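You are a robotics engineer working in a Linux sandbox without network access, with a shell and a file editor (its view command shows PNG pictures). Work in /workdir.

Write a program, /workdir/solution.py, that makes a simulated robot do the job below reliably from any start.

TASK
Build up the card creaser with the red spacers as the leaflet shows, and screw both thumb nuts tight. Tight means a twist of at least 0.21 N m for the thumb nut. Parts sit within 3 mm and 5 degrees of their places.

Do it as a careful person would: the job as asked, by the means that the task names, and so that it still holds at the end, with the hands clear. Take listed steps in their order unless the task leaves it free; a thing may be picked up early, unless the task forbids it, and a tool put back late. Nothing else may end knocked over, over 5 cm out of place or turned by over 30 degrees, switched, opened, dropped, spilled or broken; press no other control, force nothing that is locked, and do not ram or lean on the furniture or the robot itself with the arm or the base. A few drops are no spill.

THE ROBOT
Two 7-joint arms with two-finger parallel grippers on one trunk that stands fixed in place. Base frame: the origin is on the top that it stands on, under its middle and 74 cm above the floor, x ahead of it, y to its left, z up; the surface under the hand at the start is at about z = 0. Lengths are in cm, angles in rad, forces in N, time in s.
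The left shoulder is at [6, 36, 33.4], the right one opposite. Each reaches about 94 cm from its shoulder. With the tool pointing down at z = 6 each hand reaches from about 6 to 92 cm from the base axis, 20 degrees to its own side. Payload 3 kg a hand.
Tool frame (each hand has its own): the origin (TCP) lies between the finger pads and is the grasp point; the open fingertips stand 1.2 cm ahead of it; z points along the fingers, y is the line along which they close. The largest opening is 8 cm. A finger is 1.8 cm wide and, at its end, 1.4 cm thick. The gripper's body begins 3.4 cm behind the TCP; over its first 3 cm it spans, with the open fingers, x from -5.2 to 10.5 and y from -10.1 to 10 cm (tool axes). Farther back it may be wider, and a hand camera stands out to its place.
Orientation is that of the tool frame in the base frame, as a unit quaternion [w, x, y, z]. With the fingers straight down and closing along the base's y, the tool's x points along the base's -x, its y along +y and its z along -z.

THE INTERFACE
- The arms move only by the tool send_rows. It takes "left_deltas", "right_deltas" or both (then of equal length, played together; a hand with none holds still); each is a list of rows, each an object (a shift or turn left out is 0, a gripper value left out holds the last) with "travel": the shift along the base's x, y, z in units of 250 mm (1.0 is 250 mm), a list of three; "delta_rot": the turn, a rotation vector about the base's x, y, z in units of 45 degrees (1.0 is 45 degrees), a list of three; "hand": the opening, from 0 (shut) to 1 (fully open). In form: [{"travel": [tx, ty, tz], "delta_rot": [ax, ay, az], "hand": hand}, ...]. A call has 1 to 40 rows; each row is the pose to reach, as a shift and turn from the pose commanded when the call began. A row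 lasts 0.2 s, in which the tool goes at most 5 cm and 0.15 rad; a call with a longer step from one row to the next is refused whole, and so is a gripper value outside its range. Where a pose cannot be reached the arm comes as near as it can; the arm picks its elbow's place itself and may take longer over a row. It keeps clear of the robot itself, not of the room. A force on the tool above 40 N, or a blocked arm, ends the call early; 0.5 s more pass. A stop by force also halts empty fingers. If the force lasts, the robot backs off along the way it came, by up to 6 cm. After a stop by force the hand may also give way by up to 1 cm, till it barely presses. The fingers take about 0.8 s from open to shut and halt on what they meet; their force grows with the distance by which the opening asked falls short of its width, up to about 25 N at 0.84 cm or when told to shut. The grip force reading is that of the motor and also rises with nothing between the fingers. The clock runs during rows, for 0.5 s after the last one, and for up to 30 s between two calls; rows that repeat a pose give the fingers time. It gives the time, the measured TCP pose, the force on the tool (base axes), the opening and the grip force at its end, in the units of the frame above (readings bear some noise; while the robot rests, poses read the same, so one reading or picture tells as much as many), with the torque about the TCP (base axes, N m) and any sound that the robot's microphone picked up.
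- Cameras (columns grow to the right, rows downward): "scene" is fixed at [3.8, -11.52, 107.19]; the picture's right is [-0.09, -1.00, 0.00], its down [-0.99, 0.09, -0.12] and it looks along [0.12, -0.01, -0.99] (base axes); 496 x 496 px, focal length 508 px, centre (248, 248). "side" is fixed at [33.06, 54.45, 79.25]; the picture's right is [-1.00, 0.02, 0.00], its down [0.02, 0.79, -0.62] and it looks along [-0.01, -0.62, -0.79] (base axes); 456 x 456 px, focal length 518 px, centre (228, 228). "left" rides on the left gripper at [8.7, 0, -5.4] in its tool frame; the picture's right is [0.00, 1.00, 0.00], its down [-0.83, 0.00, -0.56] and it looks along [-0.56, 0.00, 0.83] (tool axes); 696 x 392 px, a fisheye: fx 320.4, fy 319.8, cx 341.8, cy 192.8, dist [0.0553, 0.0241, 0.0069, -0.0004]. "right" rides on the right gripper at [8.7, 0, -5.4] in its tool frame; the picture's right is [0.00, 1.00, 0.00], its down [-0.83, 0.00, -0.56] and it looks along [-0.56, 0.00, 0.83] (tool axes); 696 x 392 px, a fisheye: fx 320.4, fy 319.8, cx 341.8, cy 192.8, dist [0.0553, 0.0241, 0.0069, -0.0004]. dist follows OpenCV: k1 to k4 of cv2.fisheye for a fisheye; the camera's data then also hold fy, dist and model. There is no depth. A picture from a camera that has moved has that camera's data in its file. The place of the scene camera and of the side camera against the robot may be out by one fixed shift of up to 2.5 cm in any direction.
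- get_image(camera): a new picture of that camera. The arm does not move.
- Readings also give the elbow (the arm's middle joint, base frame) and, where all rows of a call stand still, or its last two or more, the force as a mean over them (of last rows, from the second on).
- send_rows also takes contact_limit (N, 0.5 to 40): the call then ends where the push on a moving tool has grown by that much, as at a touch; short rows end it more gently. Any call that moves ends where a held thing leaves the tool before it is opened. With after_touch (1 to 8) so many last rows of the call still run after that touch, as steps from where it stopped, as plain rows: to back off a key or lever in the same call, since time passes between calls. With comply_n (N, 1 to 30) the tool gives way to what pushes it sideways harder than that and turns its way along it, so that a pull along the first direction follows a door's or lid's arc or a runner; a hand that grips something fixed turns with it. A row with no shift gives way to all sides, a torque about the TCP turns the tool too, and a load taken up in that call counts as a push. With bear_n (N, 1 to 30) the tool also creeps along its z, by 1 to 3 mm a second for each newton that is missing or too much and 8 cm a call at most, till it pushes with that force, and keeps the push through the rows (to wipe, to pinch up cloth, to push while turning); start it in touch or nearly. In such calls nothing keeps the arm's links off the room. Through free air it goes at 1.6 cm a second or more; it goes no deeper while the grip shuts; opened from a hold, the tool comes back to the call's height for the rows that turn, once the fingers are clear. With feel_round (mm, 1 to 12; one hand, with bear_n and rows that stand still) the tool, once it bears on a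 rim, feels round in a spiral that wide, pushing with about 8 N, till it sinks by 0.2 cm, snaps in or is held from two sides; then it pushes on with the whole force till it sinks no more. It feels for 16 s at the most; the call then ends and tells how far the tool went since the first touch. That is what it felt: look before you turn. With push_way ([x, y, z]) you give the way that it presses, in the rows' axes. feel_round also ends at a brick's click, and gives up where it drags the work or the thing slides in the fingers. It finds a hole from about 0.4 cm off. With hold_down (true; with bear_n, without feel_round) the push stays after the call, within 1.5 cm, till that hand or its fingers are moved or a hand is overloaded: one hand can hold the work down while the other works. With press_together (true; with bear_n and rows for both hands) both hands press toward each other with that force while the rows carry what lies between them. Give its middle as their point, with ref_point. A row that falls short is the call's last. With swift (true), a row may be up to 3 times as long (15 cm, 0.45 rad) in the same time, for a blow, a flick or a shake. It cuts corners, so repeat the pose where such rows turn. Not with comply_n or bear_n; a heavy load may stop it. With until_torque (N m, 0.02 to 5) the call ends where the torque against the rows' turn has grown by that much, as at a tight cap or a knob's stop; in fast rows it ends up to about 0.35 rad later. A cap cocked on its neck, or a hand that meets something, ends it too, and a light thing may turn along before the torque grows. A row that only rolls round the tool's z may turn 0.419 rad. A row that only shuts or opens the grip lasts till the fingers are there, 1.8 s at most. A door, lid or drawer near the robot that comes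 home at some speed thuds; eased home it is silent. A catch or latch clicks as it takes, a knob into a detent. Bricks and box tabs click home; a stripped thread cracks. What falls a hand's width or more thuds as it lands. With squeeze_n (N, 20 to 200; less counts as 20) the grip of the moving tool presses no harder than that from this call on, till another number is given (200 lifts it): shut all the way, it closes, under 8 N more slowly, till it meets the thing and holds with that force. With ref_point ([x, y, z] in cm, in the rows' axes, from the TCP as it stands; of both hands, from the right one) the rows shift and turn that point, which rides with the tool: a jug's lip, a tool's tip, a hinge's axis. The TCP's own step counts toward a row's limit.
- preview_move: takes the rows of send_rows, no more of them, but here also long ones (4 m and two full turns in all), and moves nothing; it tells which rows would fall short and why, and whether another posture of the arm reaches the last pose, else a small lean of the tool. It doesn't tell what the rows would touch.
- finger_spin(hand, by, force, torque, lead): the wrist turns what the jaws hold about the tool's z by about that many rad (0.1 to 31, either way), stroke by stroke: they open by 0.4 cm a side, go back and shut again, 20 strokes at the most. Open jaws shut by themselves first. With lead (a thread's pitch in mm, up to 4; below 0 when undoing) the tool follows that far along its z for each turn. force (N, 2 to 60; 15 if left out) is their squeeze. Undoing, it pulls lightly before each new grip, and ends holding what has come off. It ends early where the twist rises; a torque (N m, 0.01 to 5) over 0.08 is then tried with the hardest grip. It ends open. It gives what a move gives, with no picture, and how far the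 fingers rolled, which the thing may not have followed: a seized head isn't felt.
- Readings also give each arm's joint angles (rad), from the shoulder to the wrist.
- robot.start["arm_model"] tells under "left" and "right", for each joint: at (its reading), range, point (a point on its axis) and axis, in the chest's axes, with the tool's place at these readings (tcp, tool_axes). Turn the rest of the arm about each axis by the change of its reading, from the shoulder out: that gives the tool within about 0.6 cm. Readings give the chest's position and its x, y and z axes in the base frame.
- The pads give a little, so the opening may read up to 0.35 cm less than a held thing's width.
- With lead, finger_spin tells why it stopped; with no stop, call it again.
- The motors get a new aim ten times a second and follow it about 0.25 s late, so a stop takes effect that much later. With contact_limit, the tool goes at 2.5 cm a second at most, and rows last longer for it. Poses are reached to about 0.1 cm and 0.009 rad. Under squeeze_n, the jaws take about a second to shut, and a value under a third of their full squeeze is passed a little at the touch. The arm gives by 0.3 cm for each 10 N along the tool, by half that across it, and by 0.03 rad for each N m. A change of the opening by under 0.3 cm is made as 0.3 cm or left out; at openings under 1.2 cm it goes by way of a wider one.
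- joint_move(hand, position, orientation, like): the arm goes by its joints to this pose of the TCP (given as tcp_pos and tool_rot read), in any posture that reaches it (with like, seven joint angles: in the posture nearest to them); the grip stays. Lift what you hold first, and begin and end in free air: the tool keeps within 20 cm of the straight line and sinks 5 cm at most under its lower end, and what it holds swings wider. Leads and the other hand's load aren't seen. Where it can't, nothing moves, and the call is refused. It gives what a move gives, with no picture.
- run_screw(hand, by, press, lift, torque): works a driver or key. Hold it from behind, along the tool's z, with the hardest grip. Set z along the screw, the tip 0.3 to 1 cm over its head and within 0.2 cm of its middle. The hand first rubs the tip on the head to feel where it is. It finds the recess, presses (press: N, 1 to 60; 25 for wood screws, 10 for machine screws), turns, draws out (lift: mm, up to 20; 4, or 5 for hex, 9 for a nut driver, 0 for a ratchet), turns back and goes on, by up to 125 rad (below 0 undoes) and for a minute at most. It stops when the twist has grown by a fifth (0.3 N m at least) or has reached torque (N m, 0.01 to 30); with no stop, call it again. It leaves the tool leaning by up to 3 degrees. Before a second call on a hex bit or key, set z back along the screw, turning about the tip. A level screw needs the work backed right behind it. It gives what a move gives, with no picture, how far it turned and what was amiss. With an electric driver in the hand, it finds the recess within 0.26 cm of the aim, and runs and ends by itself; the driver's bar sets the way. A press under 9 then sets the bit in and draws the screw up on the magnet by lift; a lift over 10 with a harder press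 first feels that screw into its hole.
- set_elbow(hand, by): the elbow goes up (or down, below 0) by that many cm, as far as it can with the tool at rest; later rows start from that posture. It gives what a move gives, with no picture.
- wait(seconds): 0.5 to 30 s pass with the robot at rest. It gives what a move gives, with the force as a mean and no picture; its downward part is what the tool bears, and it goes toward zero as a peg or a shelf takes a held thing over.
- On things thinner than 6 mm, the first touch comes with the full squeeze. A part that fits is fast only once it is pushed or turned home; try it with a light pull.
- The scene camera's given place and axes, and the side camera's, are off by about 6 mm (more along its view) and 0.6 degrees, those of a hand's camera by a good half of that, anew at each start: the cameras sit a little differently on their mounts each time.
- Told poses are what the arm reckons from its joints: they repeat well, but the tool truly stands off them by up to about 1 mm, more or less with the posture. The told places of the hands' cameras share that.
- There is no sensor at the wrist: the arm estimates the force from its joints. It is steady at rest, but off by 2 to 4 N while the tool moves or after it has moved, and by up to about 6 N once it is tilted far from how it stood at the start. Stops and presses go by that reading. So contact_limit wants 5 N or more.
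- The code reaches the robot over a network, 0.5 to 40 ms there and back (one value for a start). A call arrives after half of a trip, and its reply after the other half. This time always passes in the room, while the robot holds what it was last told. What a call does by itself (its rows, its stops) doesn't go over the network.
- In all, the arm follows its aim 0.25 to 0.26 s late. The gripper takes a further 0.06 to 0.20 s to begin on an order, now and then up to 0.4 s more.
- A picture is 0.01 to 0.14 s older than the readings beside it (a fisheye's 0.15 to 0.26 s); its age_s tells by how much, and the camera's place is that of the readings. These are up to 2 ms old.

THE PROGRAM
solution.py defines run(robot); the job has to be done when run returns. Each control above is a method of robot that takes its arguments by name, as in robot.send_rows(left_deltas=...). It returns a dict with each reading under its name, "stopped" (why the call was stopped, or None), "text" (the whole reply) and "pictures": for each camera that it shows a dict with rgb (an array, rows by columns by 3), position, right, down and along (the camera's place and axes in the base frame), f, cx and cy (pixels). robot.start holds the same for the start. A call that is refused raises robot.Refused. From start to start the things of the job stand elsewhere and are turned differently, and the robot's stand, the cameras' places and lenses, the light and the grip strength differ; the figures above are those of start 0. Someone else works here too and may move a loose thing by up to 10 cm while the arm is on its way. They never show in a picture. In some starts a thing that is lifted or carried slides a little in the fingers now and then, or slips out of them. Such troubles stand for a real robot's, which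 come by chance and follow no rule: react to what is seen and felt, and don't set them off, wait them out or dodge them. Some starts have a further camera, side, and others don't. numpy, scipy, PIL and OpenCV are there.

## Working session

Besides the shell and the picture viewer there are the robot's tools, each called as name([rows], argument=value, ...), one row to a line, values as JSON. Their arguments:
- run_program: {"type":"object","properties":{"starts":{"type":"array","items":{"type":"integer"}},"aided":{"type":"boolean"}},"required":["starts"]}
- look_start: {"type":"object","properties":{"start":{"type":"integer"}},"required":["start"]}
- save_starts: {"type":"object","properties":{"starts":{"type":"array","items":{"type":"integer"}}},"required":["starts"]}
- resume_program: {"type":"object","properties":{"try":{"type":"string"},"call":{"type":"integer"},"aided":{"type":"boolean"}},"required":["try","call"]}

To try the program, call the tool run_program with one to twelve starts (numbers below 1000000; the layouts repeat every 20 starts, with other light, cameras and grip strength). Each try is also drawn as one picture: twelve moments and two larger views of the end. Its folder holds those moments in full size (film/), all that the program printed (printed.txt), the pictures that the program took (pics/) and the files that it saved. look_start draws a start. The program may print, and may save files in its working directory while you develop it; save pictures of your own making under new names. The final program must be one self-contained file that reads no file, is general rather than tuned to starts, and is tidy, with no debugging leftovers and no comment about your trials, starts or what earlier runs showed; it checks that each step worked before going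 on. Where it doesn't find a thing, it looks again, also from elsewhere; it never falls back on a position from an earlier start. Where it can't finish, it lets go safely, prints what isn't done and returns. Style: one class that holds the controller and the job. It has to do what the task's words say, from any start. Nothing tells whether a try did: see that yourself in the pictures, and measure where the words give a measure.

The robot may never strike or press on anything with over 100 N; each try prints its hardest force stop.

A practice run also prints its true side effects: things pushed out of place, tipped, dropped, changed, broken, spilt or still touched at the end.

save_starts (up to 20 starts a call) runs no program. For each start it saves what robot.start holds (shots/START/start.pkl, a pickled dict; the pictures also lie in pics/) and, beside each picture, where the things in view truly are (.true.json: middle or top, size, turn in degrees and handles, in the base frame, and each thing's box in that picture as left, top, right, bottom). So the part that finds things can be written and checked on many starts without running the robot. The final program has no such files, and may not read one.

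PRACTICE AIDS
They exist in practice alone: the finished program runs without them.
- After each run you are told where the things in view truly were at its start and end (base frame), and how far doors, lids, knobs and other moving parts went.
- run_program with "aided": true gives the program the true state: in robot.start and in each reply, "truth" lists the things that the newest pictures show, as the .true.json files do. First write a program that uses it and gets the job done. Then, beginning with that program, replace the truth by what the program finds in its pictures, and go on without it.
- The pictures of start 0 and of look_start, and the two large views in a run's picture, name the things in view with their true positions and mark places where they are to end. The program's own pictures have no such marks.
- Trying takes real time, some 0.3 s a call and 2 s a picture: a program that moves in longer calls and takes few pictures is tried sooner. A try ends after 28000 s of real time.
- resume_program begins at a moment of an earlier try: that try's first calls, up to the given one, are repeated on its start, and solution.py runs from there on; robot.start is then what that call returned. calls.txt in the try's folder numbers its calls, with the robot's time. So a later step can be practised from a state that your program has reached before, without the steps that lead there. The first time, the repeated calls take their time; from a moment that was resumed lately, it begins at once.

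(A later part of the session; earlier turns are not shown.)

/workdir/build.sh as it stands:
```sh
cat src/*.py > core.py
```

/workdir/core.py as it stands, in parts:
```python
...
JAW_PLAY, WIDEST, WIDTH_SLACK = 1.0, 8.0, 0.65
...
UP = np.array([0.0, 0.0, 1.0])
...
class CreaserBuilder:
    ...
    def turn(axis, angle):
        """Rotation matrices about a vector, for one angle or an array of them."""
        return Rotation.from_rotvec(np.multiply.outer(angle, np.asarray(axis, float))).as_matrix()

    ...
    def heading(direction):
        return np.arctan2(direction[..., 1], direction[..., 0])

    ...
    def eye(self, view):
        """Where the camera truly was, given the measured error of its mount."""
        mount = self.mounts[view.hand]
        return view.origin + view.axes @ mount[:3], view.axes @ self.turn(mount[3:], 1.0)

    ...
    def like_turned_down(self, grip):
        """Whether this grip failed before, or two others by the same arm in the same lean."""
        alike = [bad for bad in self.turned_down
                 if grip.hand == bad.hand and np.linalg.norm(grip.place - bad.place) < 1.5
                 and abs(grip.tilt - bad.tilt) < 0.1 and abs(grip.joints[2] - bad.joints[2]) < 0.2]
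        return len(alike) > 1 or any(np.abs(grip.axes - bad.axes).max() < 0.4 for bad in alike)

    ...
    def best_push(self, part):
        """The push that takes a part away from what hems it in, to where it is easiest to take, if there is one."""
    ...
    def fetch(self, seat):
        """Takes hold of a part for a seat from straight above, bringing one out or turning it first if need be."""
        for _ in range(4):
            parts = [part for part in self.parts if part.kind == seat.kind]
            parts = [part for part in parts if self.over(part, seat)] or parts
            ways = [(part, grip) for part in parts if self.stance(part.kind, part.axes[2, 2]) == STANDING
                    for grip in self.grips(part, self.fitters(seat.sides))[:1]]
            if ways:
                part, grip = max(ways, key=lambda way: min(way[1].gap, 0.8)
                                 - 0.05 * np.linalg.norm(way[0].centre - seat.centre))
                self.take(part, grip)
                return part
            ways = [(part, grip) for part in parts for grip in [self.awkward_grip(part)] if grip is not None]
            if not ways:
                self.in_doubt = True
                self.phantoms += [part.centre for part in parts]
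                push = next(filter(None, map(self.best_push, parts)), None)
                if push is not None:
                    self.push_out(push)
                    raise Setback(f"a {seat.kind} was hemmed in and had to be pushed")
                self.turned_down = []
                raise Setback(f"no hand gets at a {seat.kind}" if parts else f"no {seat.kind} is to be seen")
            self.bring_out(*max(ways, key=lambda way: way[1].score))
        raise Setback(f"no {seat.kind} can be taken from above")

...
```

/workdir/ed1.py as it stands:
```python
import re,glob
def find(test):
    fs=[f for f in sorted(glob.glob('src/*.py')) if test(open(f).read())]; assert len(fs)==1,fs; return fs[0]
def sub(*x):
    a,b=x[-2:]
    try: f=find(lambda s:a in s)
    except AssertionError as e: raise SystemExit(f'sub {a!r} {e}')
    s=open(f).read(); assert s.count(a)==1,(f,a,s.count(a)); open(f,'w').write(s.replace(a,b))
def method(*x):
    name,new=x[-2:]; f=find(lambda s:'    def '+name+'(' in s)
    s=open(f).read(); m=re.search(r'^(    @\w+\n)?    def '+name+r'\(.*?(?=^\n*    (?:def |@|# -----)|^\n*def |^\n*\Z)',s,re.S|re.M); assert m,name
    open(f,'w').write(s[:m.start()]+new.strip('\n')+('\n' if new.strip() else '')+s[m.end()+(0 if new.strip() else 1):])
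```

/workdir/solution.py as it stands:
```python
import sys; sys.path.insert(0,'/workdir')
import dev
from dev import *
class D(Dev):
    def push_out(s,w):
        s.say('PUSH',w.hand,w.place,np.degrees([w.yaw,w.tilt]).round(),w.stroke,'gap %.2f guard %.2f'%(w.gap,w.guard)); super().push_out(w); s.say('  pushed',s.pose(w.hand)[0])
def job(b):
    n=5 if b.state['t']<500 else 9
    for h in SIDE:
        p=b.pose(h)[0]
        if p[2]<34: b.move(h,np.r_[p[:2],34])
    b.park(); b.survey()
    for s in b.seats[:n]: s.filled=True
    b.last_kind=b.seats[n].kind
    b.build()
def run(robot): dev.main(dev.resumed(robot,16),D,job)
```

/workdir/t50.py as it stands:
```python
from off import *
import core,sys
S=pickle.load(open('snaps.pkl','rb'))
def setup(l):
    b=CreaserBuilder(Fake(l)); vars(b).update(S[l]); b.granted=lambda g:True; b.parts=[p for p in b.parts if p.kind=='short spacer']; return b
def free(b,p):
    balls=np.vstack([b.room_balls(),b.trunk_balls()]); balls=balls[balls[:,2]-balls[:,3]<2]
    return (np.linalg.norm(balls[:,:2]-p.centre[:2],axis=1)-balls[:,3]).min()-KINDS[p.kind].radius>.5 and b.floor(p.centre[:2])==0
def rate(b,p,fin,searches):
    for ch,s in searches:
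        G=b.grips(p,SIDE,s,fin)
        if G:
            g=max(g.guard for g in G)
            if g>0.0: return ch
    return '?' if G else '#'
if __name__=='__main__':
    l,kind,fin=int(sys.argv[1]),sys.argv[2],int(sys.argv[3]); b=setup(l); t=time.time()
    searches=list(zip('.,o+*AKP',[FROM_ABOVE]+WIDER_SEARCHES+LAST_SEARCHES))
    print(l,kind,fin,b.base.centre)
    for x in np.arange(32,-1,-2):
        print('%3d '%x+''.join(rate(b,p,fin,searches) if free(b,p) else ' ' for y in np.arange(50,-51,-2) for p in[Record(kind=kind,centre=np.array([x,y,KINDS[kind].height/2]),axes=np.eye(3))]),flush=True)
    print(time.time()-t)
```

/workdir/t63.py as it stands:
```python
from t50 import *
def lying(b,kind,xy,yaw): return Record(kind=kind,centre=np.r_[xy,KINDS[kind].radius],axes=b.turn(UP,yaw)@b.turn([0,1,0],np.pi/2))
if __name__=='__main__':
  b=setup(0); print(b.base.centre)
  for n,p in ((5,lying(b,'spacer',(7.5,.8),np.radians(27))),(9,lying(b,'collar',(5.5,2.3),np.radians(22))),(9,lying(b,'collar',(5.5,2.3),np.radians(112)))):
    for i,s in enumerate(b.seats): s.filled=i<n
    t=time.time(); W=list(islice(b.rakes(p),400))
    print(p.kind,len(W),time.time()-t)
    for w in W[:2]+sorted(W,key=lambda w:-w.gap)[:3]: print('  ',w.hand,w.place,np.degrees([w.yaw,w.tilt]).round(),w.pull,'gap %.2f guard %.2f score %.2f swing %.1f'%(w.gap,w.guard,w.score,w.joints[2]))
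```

```bash
cd /workdir && grep -v -E "fit |seek " runs/060_start216/trace.txt | cut -c1-260 | head -42; cp final4.py /tmp/keep.py
```

```text
[91 t450 r206] SURVEY [23.53 -2.99  0.7 ] {'r0': [0.2, -0.2, -0.3], 'r1': [0.1, 0.2, -0.8], 'l0': [0.1, -0.0, 0.4], 'l1': [0.1, -0.1, 0.0]} missing {'roller', 'spacer', 'wheel'} nut36.0,-13.9/0.99 nut34.0,-19.3/0.98 sho25.0,29.0/0.99 rol25.3,-21.4/0.97 sho25.1
[112 t512 r244] SURVEY [23.53 -2.99  0.7 ] {'r0': [0.2, -0.2, -0.3], 'r1': [0.1, 0.2, -0.8], 'l0': [0.1, -0.0, 0.4], 'l1': [0.1, -0.1, 0.0]} missing set() sho25.1,-35.0/0.97 nut36.0,-13.9/0.98 nut34.0,-19.3/0.97 sho25.0,29.0/0.96 rol25.3,-21.4/0.94 bri8.7,-12.
[116 t526 r307] PUSH right [5.66 8.63 1.65] [-0. 35.] [ 3.18 -3.18  0.  ] gap 0.07 guard 0.46
[125 t573 r315]   pushed [12.92  5.38  7.42]
[125 t573 r315] >>> Setback: a spacer was hemmed in and had to be pushed.
[149 t607 r345] SURVEY [23.53 -2.99  0.7 ] {'r0': [0.2, -0.2, -0.3], 'r1': [0.1, 0.2, -0.8], 'l0': [0.1, -0.0, 0.4], 'l1': [0.1, -0.1, 0.0]} missing set() sho25.0,29.0/0.98 nut36.0,-13.9/0.98 nut34.1,-19.3/0.98 sho25.1,-35.0/0.96 rol25.3,-21.4/0.93 whe40.7,17.
[153 t623 r392] PUSH right [13.38  6.39  1.51] [-30.  12.] [-2.25 -3.9   0.  ] gap 0.16 guard 0.16
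[162 t669 r399]   pushed [12.39  1.76  8.38]
[162 t669 r399] >>> Setback: a spacer was hemmed in and had to be pushed.
[209 t748 r474] SURVEY [23.53 -2.99  0.7 ] {'r0': [0.2, -0.2, -0.3], 'r1': [0.1, 0.2, -0.8], 'l0': [0.1, -0.0, 0.4], 'l1': [0.1, -0.1, 0.0]} missing set() nut34.0,-19.3/0.98 nut36.0,-13.9/0.99 sho25.0,29.0/0.98 rol25.3,-21.4/0.96 sho25.1,-34.9/0.97 whe40.7,17.
[211 t748 r518] PUSH left [ 9.15 -4.67  1.6 ] [135. -22.] [-3.18 -3.18  0.  ] gap 0.20 guard 0.20
[220 t817 r526]   pushed [ 7.82 -9.68  8.07]
[220 t817 r526] >>> Setback: a spacer was hemmed in and had to be pushed.
[266 t892 r589] SURVEY [23.53 -2.99  0.7 ] {'r0': [0.2, -0.2, -0.3], 'r1': [0.1, 0.2, -0.8], 'l0': [0.1, -0.0, 0.4], 'l1': [0.1, -0.1, 0.0]} missing set() nut34.0,-19.3/0.99 nut36.0,-13.9/0.99 sho25.0,29.0/0.98 sho25.1,-34.9/0.98 rol25.3,-21.4/0.95 whe40.7,17.
[270 t913 r597] PICK spacer [ 6.44 -5.62  1.3 ] left [162. -18.] gap 0.1 guard 0.1 up 0.0
[284 t930 r607]   held [-1.    0.04  1.22] open 2.44
[297 t949 r623]   SETDOWN [36.22 -4.04  2.4 ] up -1.0
[297 t949 r623] PICK spacer [36.22 -4.04  2.4 ] left [300.   0.] gap 1.9 guard inf up -1.0
[309 t962 r632]   held [0.03 0.05 1.8 ] open 2.49
[317 t977 r646]   ON spacer (1,) [23.47 -5.92 10.73] err [-0.22 -0.5  23.29]
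[325 t985 r651]   SEAT spacer ([0.1, -0.9, -0.3], [0.75, 0.7], 0.73)
[325 t985 r651] PICK wheel [40.72 17.91  0.8 ] left [315.   0.] gap 2.3 guard inf up 1.0
[336 t999 r660]   held [-0.03  0.03  0.54] open 5.52
[344 t1015 r672]   ON wheel (0,) [23.49 -0.13 10.73] err [-0.19 -0.19  3.48]
[352 t1023 r678]   SEAT wheel ([0.1, -0.3, -0.3], [0.75, 0.64], 0.7)
[352 t1023 r678] PICK roller [ 25.31 -21.36   0.8 ] left [255.   0.] gap 2.1 guard 7.0 up 1.0
[364 t1036 r688]   held [-0.03  0.05  0.52] open 5.52
[371 t1051 r698]   ON roller (1,) [23.46 -5.86 10.72] err [-0.34 -0.45  3.97]
[379 t1059 r704]   SEAT roller ([0.3, -0.8, -0.3], [0.64, 0.66], 0.65)
[379 t1059 r704] PICK collar [ 41.65 -13.94   0.6 ] right [15.  0.] gap 1.6 guard inf up 1.0
[393 t1076 r718]   held [ 0.01 -0.    0.77] open 2.64
[400 t1089 r730]   ON collar (0,) [23.52 -0.14 11.97] err [-0.24 -0.02  0.35]
[408 t1097 r738]   SEAT collar ([0.5, -0.1, -0.9], [0.61, 0.67], 0.64)
[408 t1097 r738] PICK collar [11.39 22.41  0.6 ] right [105. -20.] gap 1.0 guard 1.0 up 1.0
[420 t1109 r748]   held [ 0.3  -0.03  1.02] open 2.64
[430 t1122 r761]   SETDOWN [13.79 14.99  0.6 ] up 1.0
[430 t1122 r761] PICK collar [13.79 14.99  0.6 ] right [120.   0.] gap 1.2 guard 4.8 up 1.0
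[441 t1135 r772]   held [ 0.01 -0.04  0.82] open 2.64
[449 t1149 r787]     send_rows STOP stopped in row 31 (right hand): the force on the tool changed by as mu [23.5  -5.86 11.97] [0.0, -1.8, 0.0]  open 2.64
[449 t1149 r787]   ON collar (1,) [23.5  -5.86 11.97] err [-0.04 -0.51  0.32]
[457 t1158 r794]   SEAT collar ([0.2, 0.4, -0.7], [0.49, 0.59], 0.54)
[460 t1162 r797] PICK bridge [  8.7 -12.3   0.5] left [10.  8.] gap 0.8 guard 1.1 up 1.0
```

resume_program(try="047_start196", call=464)

```text
start 196: the program ran to its end; ended at 1533 s after 365 calls; force stops 0; side effects: none; picture: runs/061_start196/film.png
truly, at the start (base frame, cm): steel collar middle [11.4, 22.4, 0.6], turned -65.0 degrees; creasing wheel middle [40.7, 17.9, 0.8], turned -73.0 degrees; long spacer middle [20.4, 26.4, 2.4], turned -164.0 degrees; creasing wheel middle [31.3, 22.0, 0.8], turned -84.0 degrees; steel collar middle [41.6, -14.0, 0.6], turned 32.0 degrees; steel collar middle [39.4, -6.7, 0.6], turned -105.0 degrees; rubber roller middle [25.2, -21.4, 0.8], turned -138.0 degrees; long spacer middle [32.3, -26.1, 2.4], turned 89.0 degrees; rubber roller middle [12.6, -4.3, 0.8], turned -56.0 degrees; steel collar middle [27.2, 10.3, 0.6], turned 153.0 degrees; shaft bridge middle [8.6, -12.3, 0.5], turned 10.0 degrees; thumb nut middle [35.9, -13.9, 0.9], turned 34.0 degrees; thumb nut middle [34.0, -19.4, 0.9], turned 98.0 degrees; creaser leaflet middle [57.9, 1.6, 13.3], turned -96.0 degrees; short spacer middle [25.0, 29.0, 1.6], turned -90.0 degrees; short spacer middle [25.0, -35.0, 1.6], turned -90.0 degrees
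truly, at the end (base frame, cm): steel collar middle [23.5, -5.8, 11.2], turned -133.0 degrees; creasing wheel middle [23.5, -0.1, 9.8], turned -108.0 degrees; long spacer middle [23.5, -5.9, 6.6], turned -149.0 degrees; creasing wheel middle [23.5, -0.2, 3.4], turned -101.0 degrees; steel collar middle [23.5, -0.1, 11.2], turned 107.0 degrees; steel collar middle [23.5, -5.8, 2.0], turned -45.0 degrees; rubber roller middle [23.5, -5.8, 9.8], turned -123.0 degrees; long spacer middle [23.5, -0.2, 6.6], turned 105.0 degrees; rubber roller middle [23.5, -5.9, 3.4], turned 27.0 degrees; steel collar middle [23.5, -0.1, 2.0], turned 134.0 degrees; shaft bridge middle [23.5, -2.9, 12.4], turned 90.0 degrees; thumb nut middle [23.5, -0.2, 13.8], turned -57.0 degrees; thumb nut middle [23.5, -5.9, 13.8], turned 21.0 degrees
[365] The creaser is built and both nuts are tight.
real 822 s
```

```bash
cd /workdir && grep -v -E "fit |seek " runs/061_start196/trace.txt | sed 's/{.*}//' | cut -c1-330 | head -30; grep SURVEY runs/060_start216/trace.txt | grep -o -E "spa~[-0-9.,/]+"
```

```text
[91 t790 r219] SURVEY [23.5  -2.93  0.7 ]  nut34.0,-19.3/0.98 nut35.9,-13.8/0.97 sho25.0,29.0/0.96 sho25.0,-34.9/0.93 bri8.7,-12.2/0.96 col~6.2,2.6/0.71 col~-6.2,-2.0/0.73 col~27.2,-9.3/0.69 col~-6.2,4.0/0.67
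[135 t917 r364] SURVEY [23.5  -2.93  0.7 ]  missing set() nut34.0,-19.3/0.98 nut35.9,-13.9/0.97 sho25.0,29.0/0.97 sho25.0,-34.9/0.95 bri8.7,-12.2/0.94 col~6.2,2.6/0.69
[139 t952 r379] PICK collar [6.2  2.63 1.4 ] right [373.  48.] gap -0.0 guard -0.0 up 0.0
[152 t967 r390]   held [-0.52 -0.03  0.54] open 1.19
[166 t986 r415]   SETDOWN [14.72 13.09  1.4 ] up 0.0
[166 t986 r415] PICK collar [14.72 13.09  1.4 ] right [ 91. -20.] gap 1.3 guard 4.2 up 0.0
[178 t999 r425]   held [ 0.09 -0.04  0.4 ] open 2.67
[192 t1017 r446]   SETDOWN [15.85 11.25  0.6 ] up 1.0
[192 t1017 r446] PICK collar [15.85 11.25  0.6 ] right [90.  0.] gap 1.0 guard 5.7 up 1.0
[206 t1031 r457]   held [-0.03 -0.05  0.85] open 2.67
[214 t1045 r469]   ON collar (1,) [23.47 -5.79 11.95] err [ 0.18  0.29 -0.67]
[222 t1053 r475]   SEAT collar ([0.6, 0.5, -1.1], [0.55, 0.59], 0.57)
[225 t1057 r478] PICK bridge [  8.68 -12.24   0.5 ] left [10.  8.] gap 0.8 guard 1.2 up 1.0
[239 t1072 r489]   held [2.83 0.02 1.44] open 2.99
[249 t1084 r501]   SETDOWN [ 19.51 -22.97   0.5 ] up 1.0
[249 t1084 r501] PICK bridge [ 19.51 -22.97   0.5 ] left [210.   0.] gap 0.0 guard 2.7 up 1.0
[260 t1098 r512]   held [-0.05  0.    0.94] open 2.96
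[268 t1111 r523]   ON bridge (0, 1) [23.47 -2.85 13.32] err [-0.22 -0.42  0.39]
[276 t1119 r529]   SEAT bridge ([0.1, 0.1, -0.0], [0.7, 0.76], 0.73)
[276 t1119 r529] PICK nut [ 35.93 -13.86   0.9 ] left [270.   0.] gap 1.9 guard inf up 1.0
[288 t1132 r540]   held [-0.01  0.02  0.9 ] open 2.73
[295 t1141 r548]     send_rows STOP stopped in row 12 (left hand): the force on the tool changed by as muc [23.53 -0.04 15.33] [0.4, 1.6, 0.9]  open 2.7
[297 t1145 r552]     send_rows STOP stopped in row 6 (left hand): the force on the tool changed by as much [23.57 -0.08 15.29] [4.2, -2.4, 0.2]  open 2.7
[297 t1145 r552]   ON nut (0,) [23.57 -0.08 15.29] err [ 1.02 -0.56  6.85]
[298 t1207 r588]     finger_spin STOP None [23.52 -0.19 14.79] [0.1, 0.0, -0.2] 17.802 open 4.21
[299 t1275 r639]     finger_spin STOP the twist at the wrist rose to the torque asked for [23.54 -0.13 14.46] [3.4, 0.8, -2.7] 14.242 open 4.29
[312 t1316 r673]     finger_spin STOP the twist at the wrist rose to the torque asked for [23.56 -0.11 14.49] [0.6, -0.4, 0.8] 0.017 open 4.21
[320 t1324 r679]   SEAT nut ([0.6, -0.7, 0.3], [0.63, 0.78], 0.7)
[320 t1324 r679] PICK nut [ 33.99 -19.29   0.9 ] left [255.   0.] gap 3.3 guard 14.2 up 1.0
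[331 t1336 r687]   held [0.   0.03 0.77] open 2.73
spa~7.6,0.8/0.92
spa~7.6,0.8/0.95
spa~9.2,-1.7/0.93
spa~8.8,-3.9/0.94
spa~6.4,-5.6/0.94
```

```bash
cd /workdir && diff final4.py core.py; awk 'length>120' core.py; python -c "import ast;ast.parse(open('core.py').read())"
```

```text
83a84,88
> # A part that no grip gets at is pushed out with a fingertip: the search, the strokes, and the finger's distances
> # from the part as it comes down.
> PUSH_SEARCH = Search(tilts=np.radians([0, -22, -12, 12, 24, 35, 45]), shifts=[0, 0.6, -0.6],
>                      swings=[0, 0.6, -0.6], least=(0, -0.6))
> STROKES, STAND_OFFS = [3.0, 4.5, 6.0], [0.3, 1.0]
867c872
<         for quarter, tilt in product(range(0, 4, 2 if shape.height < shape.radius else 1), tilts):
---
>         for quarter, tilt in product(range(0, 4, 2 if part.kind == "bridge" else 1), tilts):
942,943c947,948
<         stance, shape = self.stance(part.kind, part.axes[2, 2]), KINDS[part.kind]
<         if (not bettering and shape.height < shape.radius) or (any(search.skews) and part.kind != "bridge"):
---
>         stance = self.stance(part.kind, part.axes[2, 2])
>         if any(search.skews) and part.kind != "bridge":
984a990,1040
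>     def push_choices(self, part, heading):
>         """Poses of the open hand with one fingertip on the table behind a part, as seen along a heading."""
>         along, across, _ = self.turn(UP, heading).T
>         rear = ((self.part_balls(part)[:, :3] - part.centre) @ along).min() - 0.5 - PAD.half_width
>         yaws = heading + np.linspace(0, 2 * np.pi, PUSH_SEARCH.headings, endpoint=False)
>         choices = []
>         for tilt, side, shift, stand_off in product(PUSH_SEARCH.tilts, (1, -1), PUSH_SEARCH.shifts, STAND_OFFS):
>             tips = self.tool_axes(yaws, tilt) @ [0, side * (WIDEST + FINGER[0][0]) / 2, PAD.ahead / 2]
>             places = (part.centre + (rear - stand_off) * along + shift * across - tips) * [1, 1, 0]
>             choices += [(place + self.least_height(tilt) * UP, yaw, tilt) for place, yaw in zip(places, yaws)]
>         return choices
> 
>     def pushes(self, part, track, others):
>         """Workable ways to push a part along a track, found by following them back from its end to its start."""
>         heading, width, pushes = self.heading(track[-1]), WIDEST - JAW_PLAY, []
>         ends = [(place + track[-1], yaw, tilt) for place, yaw, tilt in self.push_choices(part, heading)]
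>         for hand, swing in product(SIDE, PUSH_SEARCH.swings):
>             choices = ends
>             for balls in [others] * (len(track) - 1) + [np.vstack([others, self.part_balls(part)])]:
>                 ways = choices and self.workable(hand, choices, width, balls, swing, least=PUSH_SEARCH.least)
>                 choices = [(way.place - track[1], way.yaw, way.tilt) for way in ways]
>             pushes += [way for way in ways if not self.like_turned_down(way)]
>         for push in pushes:
>             push.stroke, push.score = track[-1], push.score + 0.5 * np.cos(4 * (push.yaw - heading))
>         return pushes
> 
>     def ease(self, part, shift):
>         """The most room that a grip would have to spare if a part were shifted."""
>         centre, part.centre = part.centre, part.centre + shift
>         grips = [grip for better in (True, False) for grip in self.grips(part, SIDE, FINE_SEARCH, bettering=better)]
>         part.centre = centre
>         return max((grip.gap for grip in grips), default=-0.5)
> 
>     def best_push(self, part):
>         """The push that takes a part away from what hems it in, to where it is easiest to take, if there is one."""
>         others, skin = self.room_balls(without=part), self.part_balls(part)[:, :3]
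>         solid = np.vstack([others, self.trunk_balls()])
>         ranked = []
>         for length, heading in product(STROKES, np.linspace(0, 2 * np.pi, 24, endpoint=False)):
>             track = np.outer(np.linspace(0, length, 7), self.turn(UP, heading)[:, 0])
>             gaps = [(np.linalg.norm(skin[:, None] + step - solid[:, :3], axis=2) - solid[:, 3]).min() for step in track]
>             room = self.free_room((part.centre + track)[:, :2], others)
>             if min(gaps) < min(gaps[0], 0.5) - 0.15 or room[-1] < room[0] + 0.3:
>                 continue
>             pushes = self.pushes(part, track, others)
>             if pushes:
>                 worth = 3 * min(self.ease(part, track[-2]), 0.8) + min(room[-1], 6)
>                 ranked += [(worth + 0.5 * push.score, push) for push in pushes]
>         ranked.sort(key=lambda pair: -pair[0])
>         return next(filter(self.granted, [push for _, push in ranked[:60]]), None)
> 
1001a1058,1063
>     def free_room(self, spots, balls):
>         """How far spots on the table are from anything that stands on it or hangs low over it."""
>         solid = np.vstack([balls, self.trunk_balls()])
>         solid = solid[solid[:, 2] - solid[:, 3] < 12]
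>         return (np.linalg.norm(spots[:, None] - solid[:, :2], axis=2) - solid[:, 3]).min(1)
> 
1006,1007d1067
<         solid = np.vstack([balls, self.trunk_balls()])
<         solid = solid[solid[:, 2] - solid[:, 3] < 12]
1009c1069
<         room = (np.linalg.norm(spots[:, None] - solid[:, :2], axis=2) - solid[:, 3]).min(1) - KINDS[held.kind].reach
---
>         room = self.free_room(spots, balls) - KINDS[held.kind].reach
1272a1333,1341
>     def push_out(self, push):
>         """Comes down behind a part with one finger of the open hand, and pushes it gently toward the open."""
>         self.set_jaws(push.hand, WIDEST)
>         self.approach(push)
>         blocked = (self.lower(push, push.place, push.axes) > 0.25
>                    or self.move(push.hand, push.place + push.stroke, step=0.4, contact_limit=8))
>         self.turned_down = self.turned_down + [push] if blocked else []
>         self.back_off(push.hand)
> 
1299c1368
<                 self.turned_down, self.in_doubt = [], True
---
>                 self.in_doubt = True
1300a1370,1374
>                 push = next(filter(None, map(self.best_push, parts)), None)
>                 if push is not None:
>                     self.push_out(push)
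>                     raise Setback(f"a {seat.kind} was hemmed in and had to be pushed")
>                 self.turned_down = []
```

```bash
cd /workdir && python - <<'EOF'
from ed1 import *
sub('''        heading, width, pushes = self.heading(track[-1]), WIDEST - JAW_PLAY, []
''','''        heading, width, found = self.heading(track[-1]), WIDEST - JAW_PLAY, []
''')
sub('''            pushes += [way for way in ways if not self.like_turned_down(way)]
        for push in pushes:
            push.stroke, push.score = track[-1], push.score + 0.5 * np.cos(4 * (push.yaw - heading))
        return pushes
''','''            found += [way for way in ways if not self.like_turned_down(way)]
        for way in found:
            way.stroke, way.score = track[-1], way.score + 0.5 * np.cos(4 * (way.yaw - heading))
        return found
''')
sub('''        """Takes hold of a part for a seat from straight above, bringing one out or turning it first if need be."""''',
'''        """Takes hold of a part for a seat from straight above, first freeing or turning one if need be."""''')
EOF
sh build.sh && cp core.py final5.py && mkdir -p src_final5 && cp src/*.py src_final5/ && cp final5.py solution.py && export OMP_NUM_THREADS=1 && cat > t69.py <<'EOF'
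from t63 import *
b=setup(0)
for i,s in enumerate(b.seats): s.filled=i<5
for p in (Record(kind='bridge',centre=np.array([6.3,0,.5]),axes=b.turn(UP,np.pi/2)),Record(kind='spacer',centre=b.seats[5].centre+7*UP,axes=np.eye(3)),Record(kind='nut',centre=b.seats[5].centre*[1,1,0]+14.5*UP,axes=np.eye(3))):
    b.parts.append(p); t=time.time(); w=b.best_push(p); b.parts.pop()
    print(p.kind,p.centre,w and (w.hand,w.place,w.stroke,w.gap),time.time()-t,flush=True)
EOF
timeout 500 python t69.py
```

```text
bridge [6.3 0.  0.5] ('right', array([ 7.24, 11.4 ,  1.65]), array([-0., -6.,  0.]), np.float64(1.7624686717987061)) 28.98823308944702
spacer [23.46 -5.82 13.6 ] None 0.5285484790802002
nut [23.46 -5.82 14.5 ] None 4.9998509883880615
```

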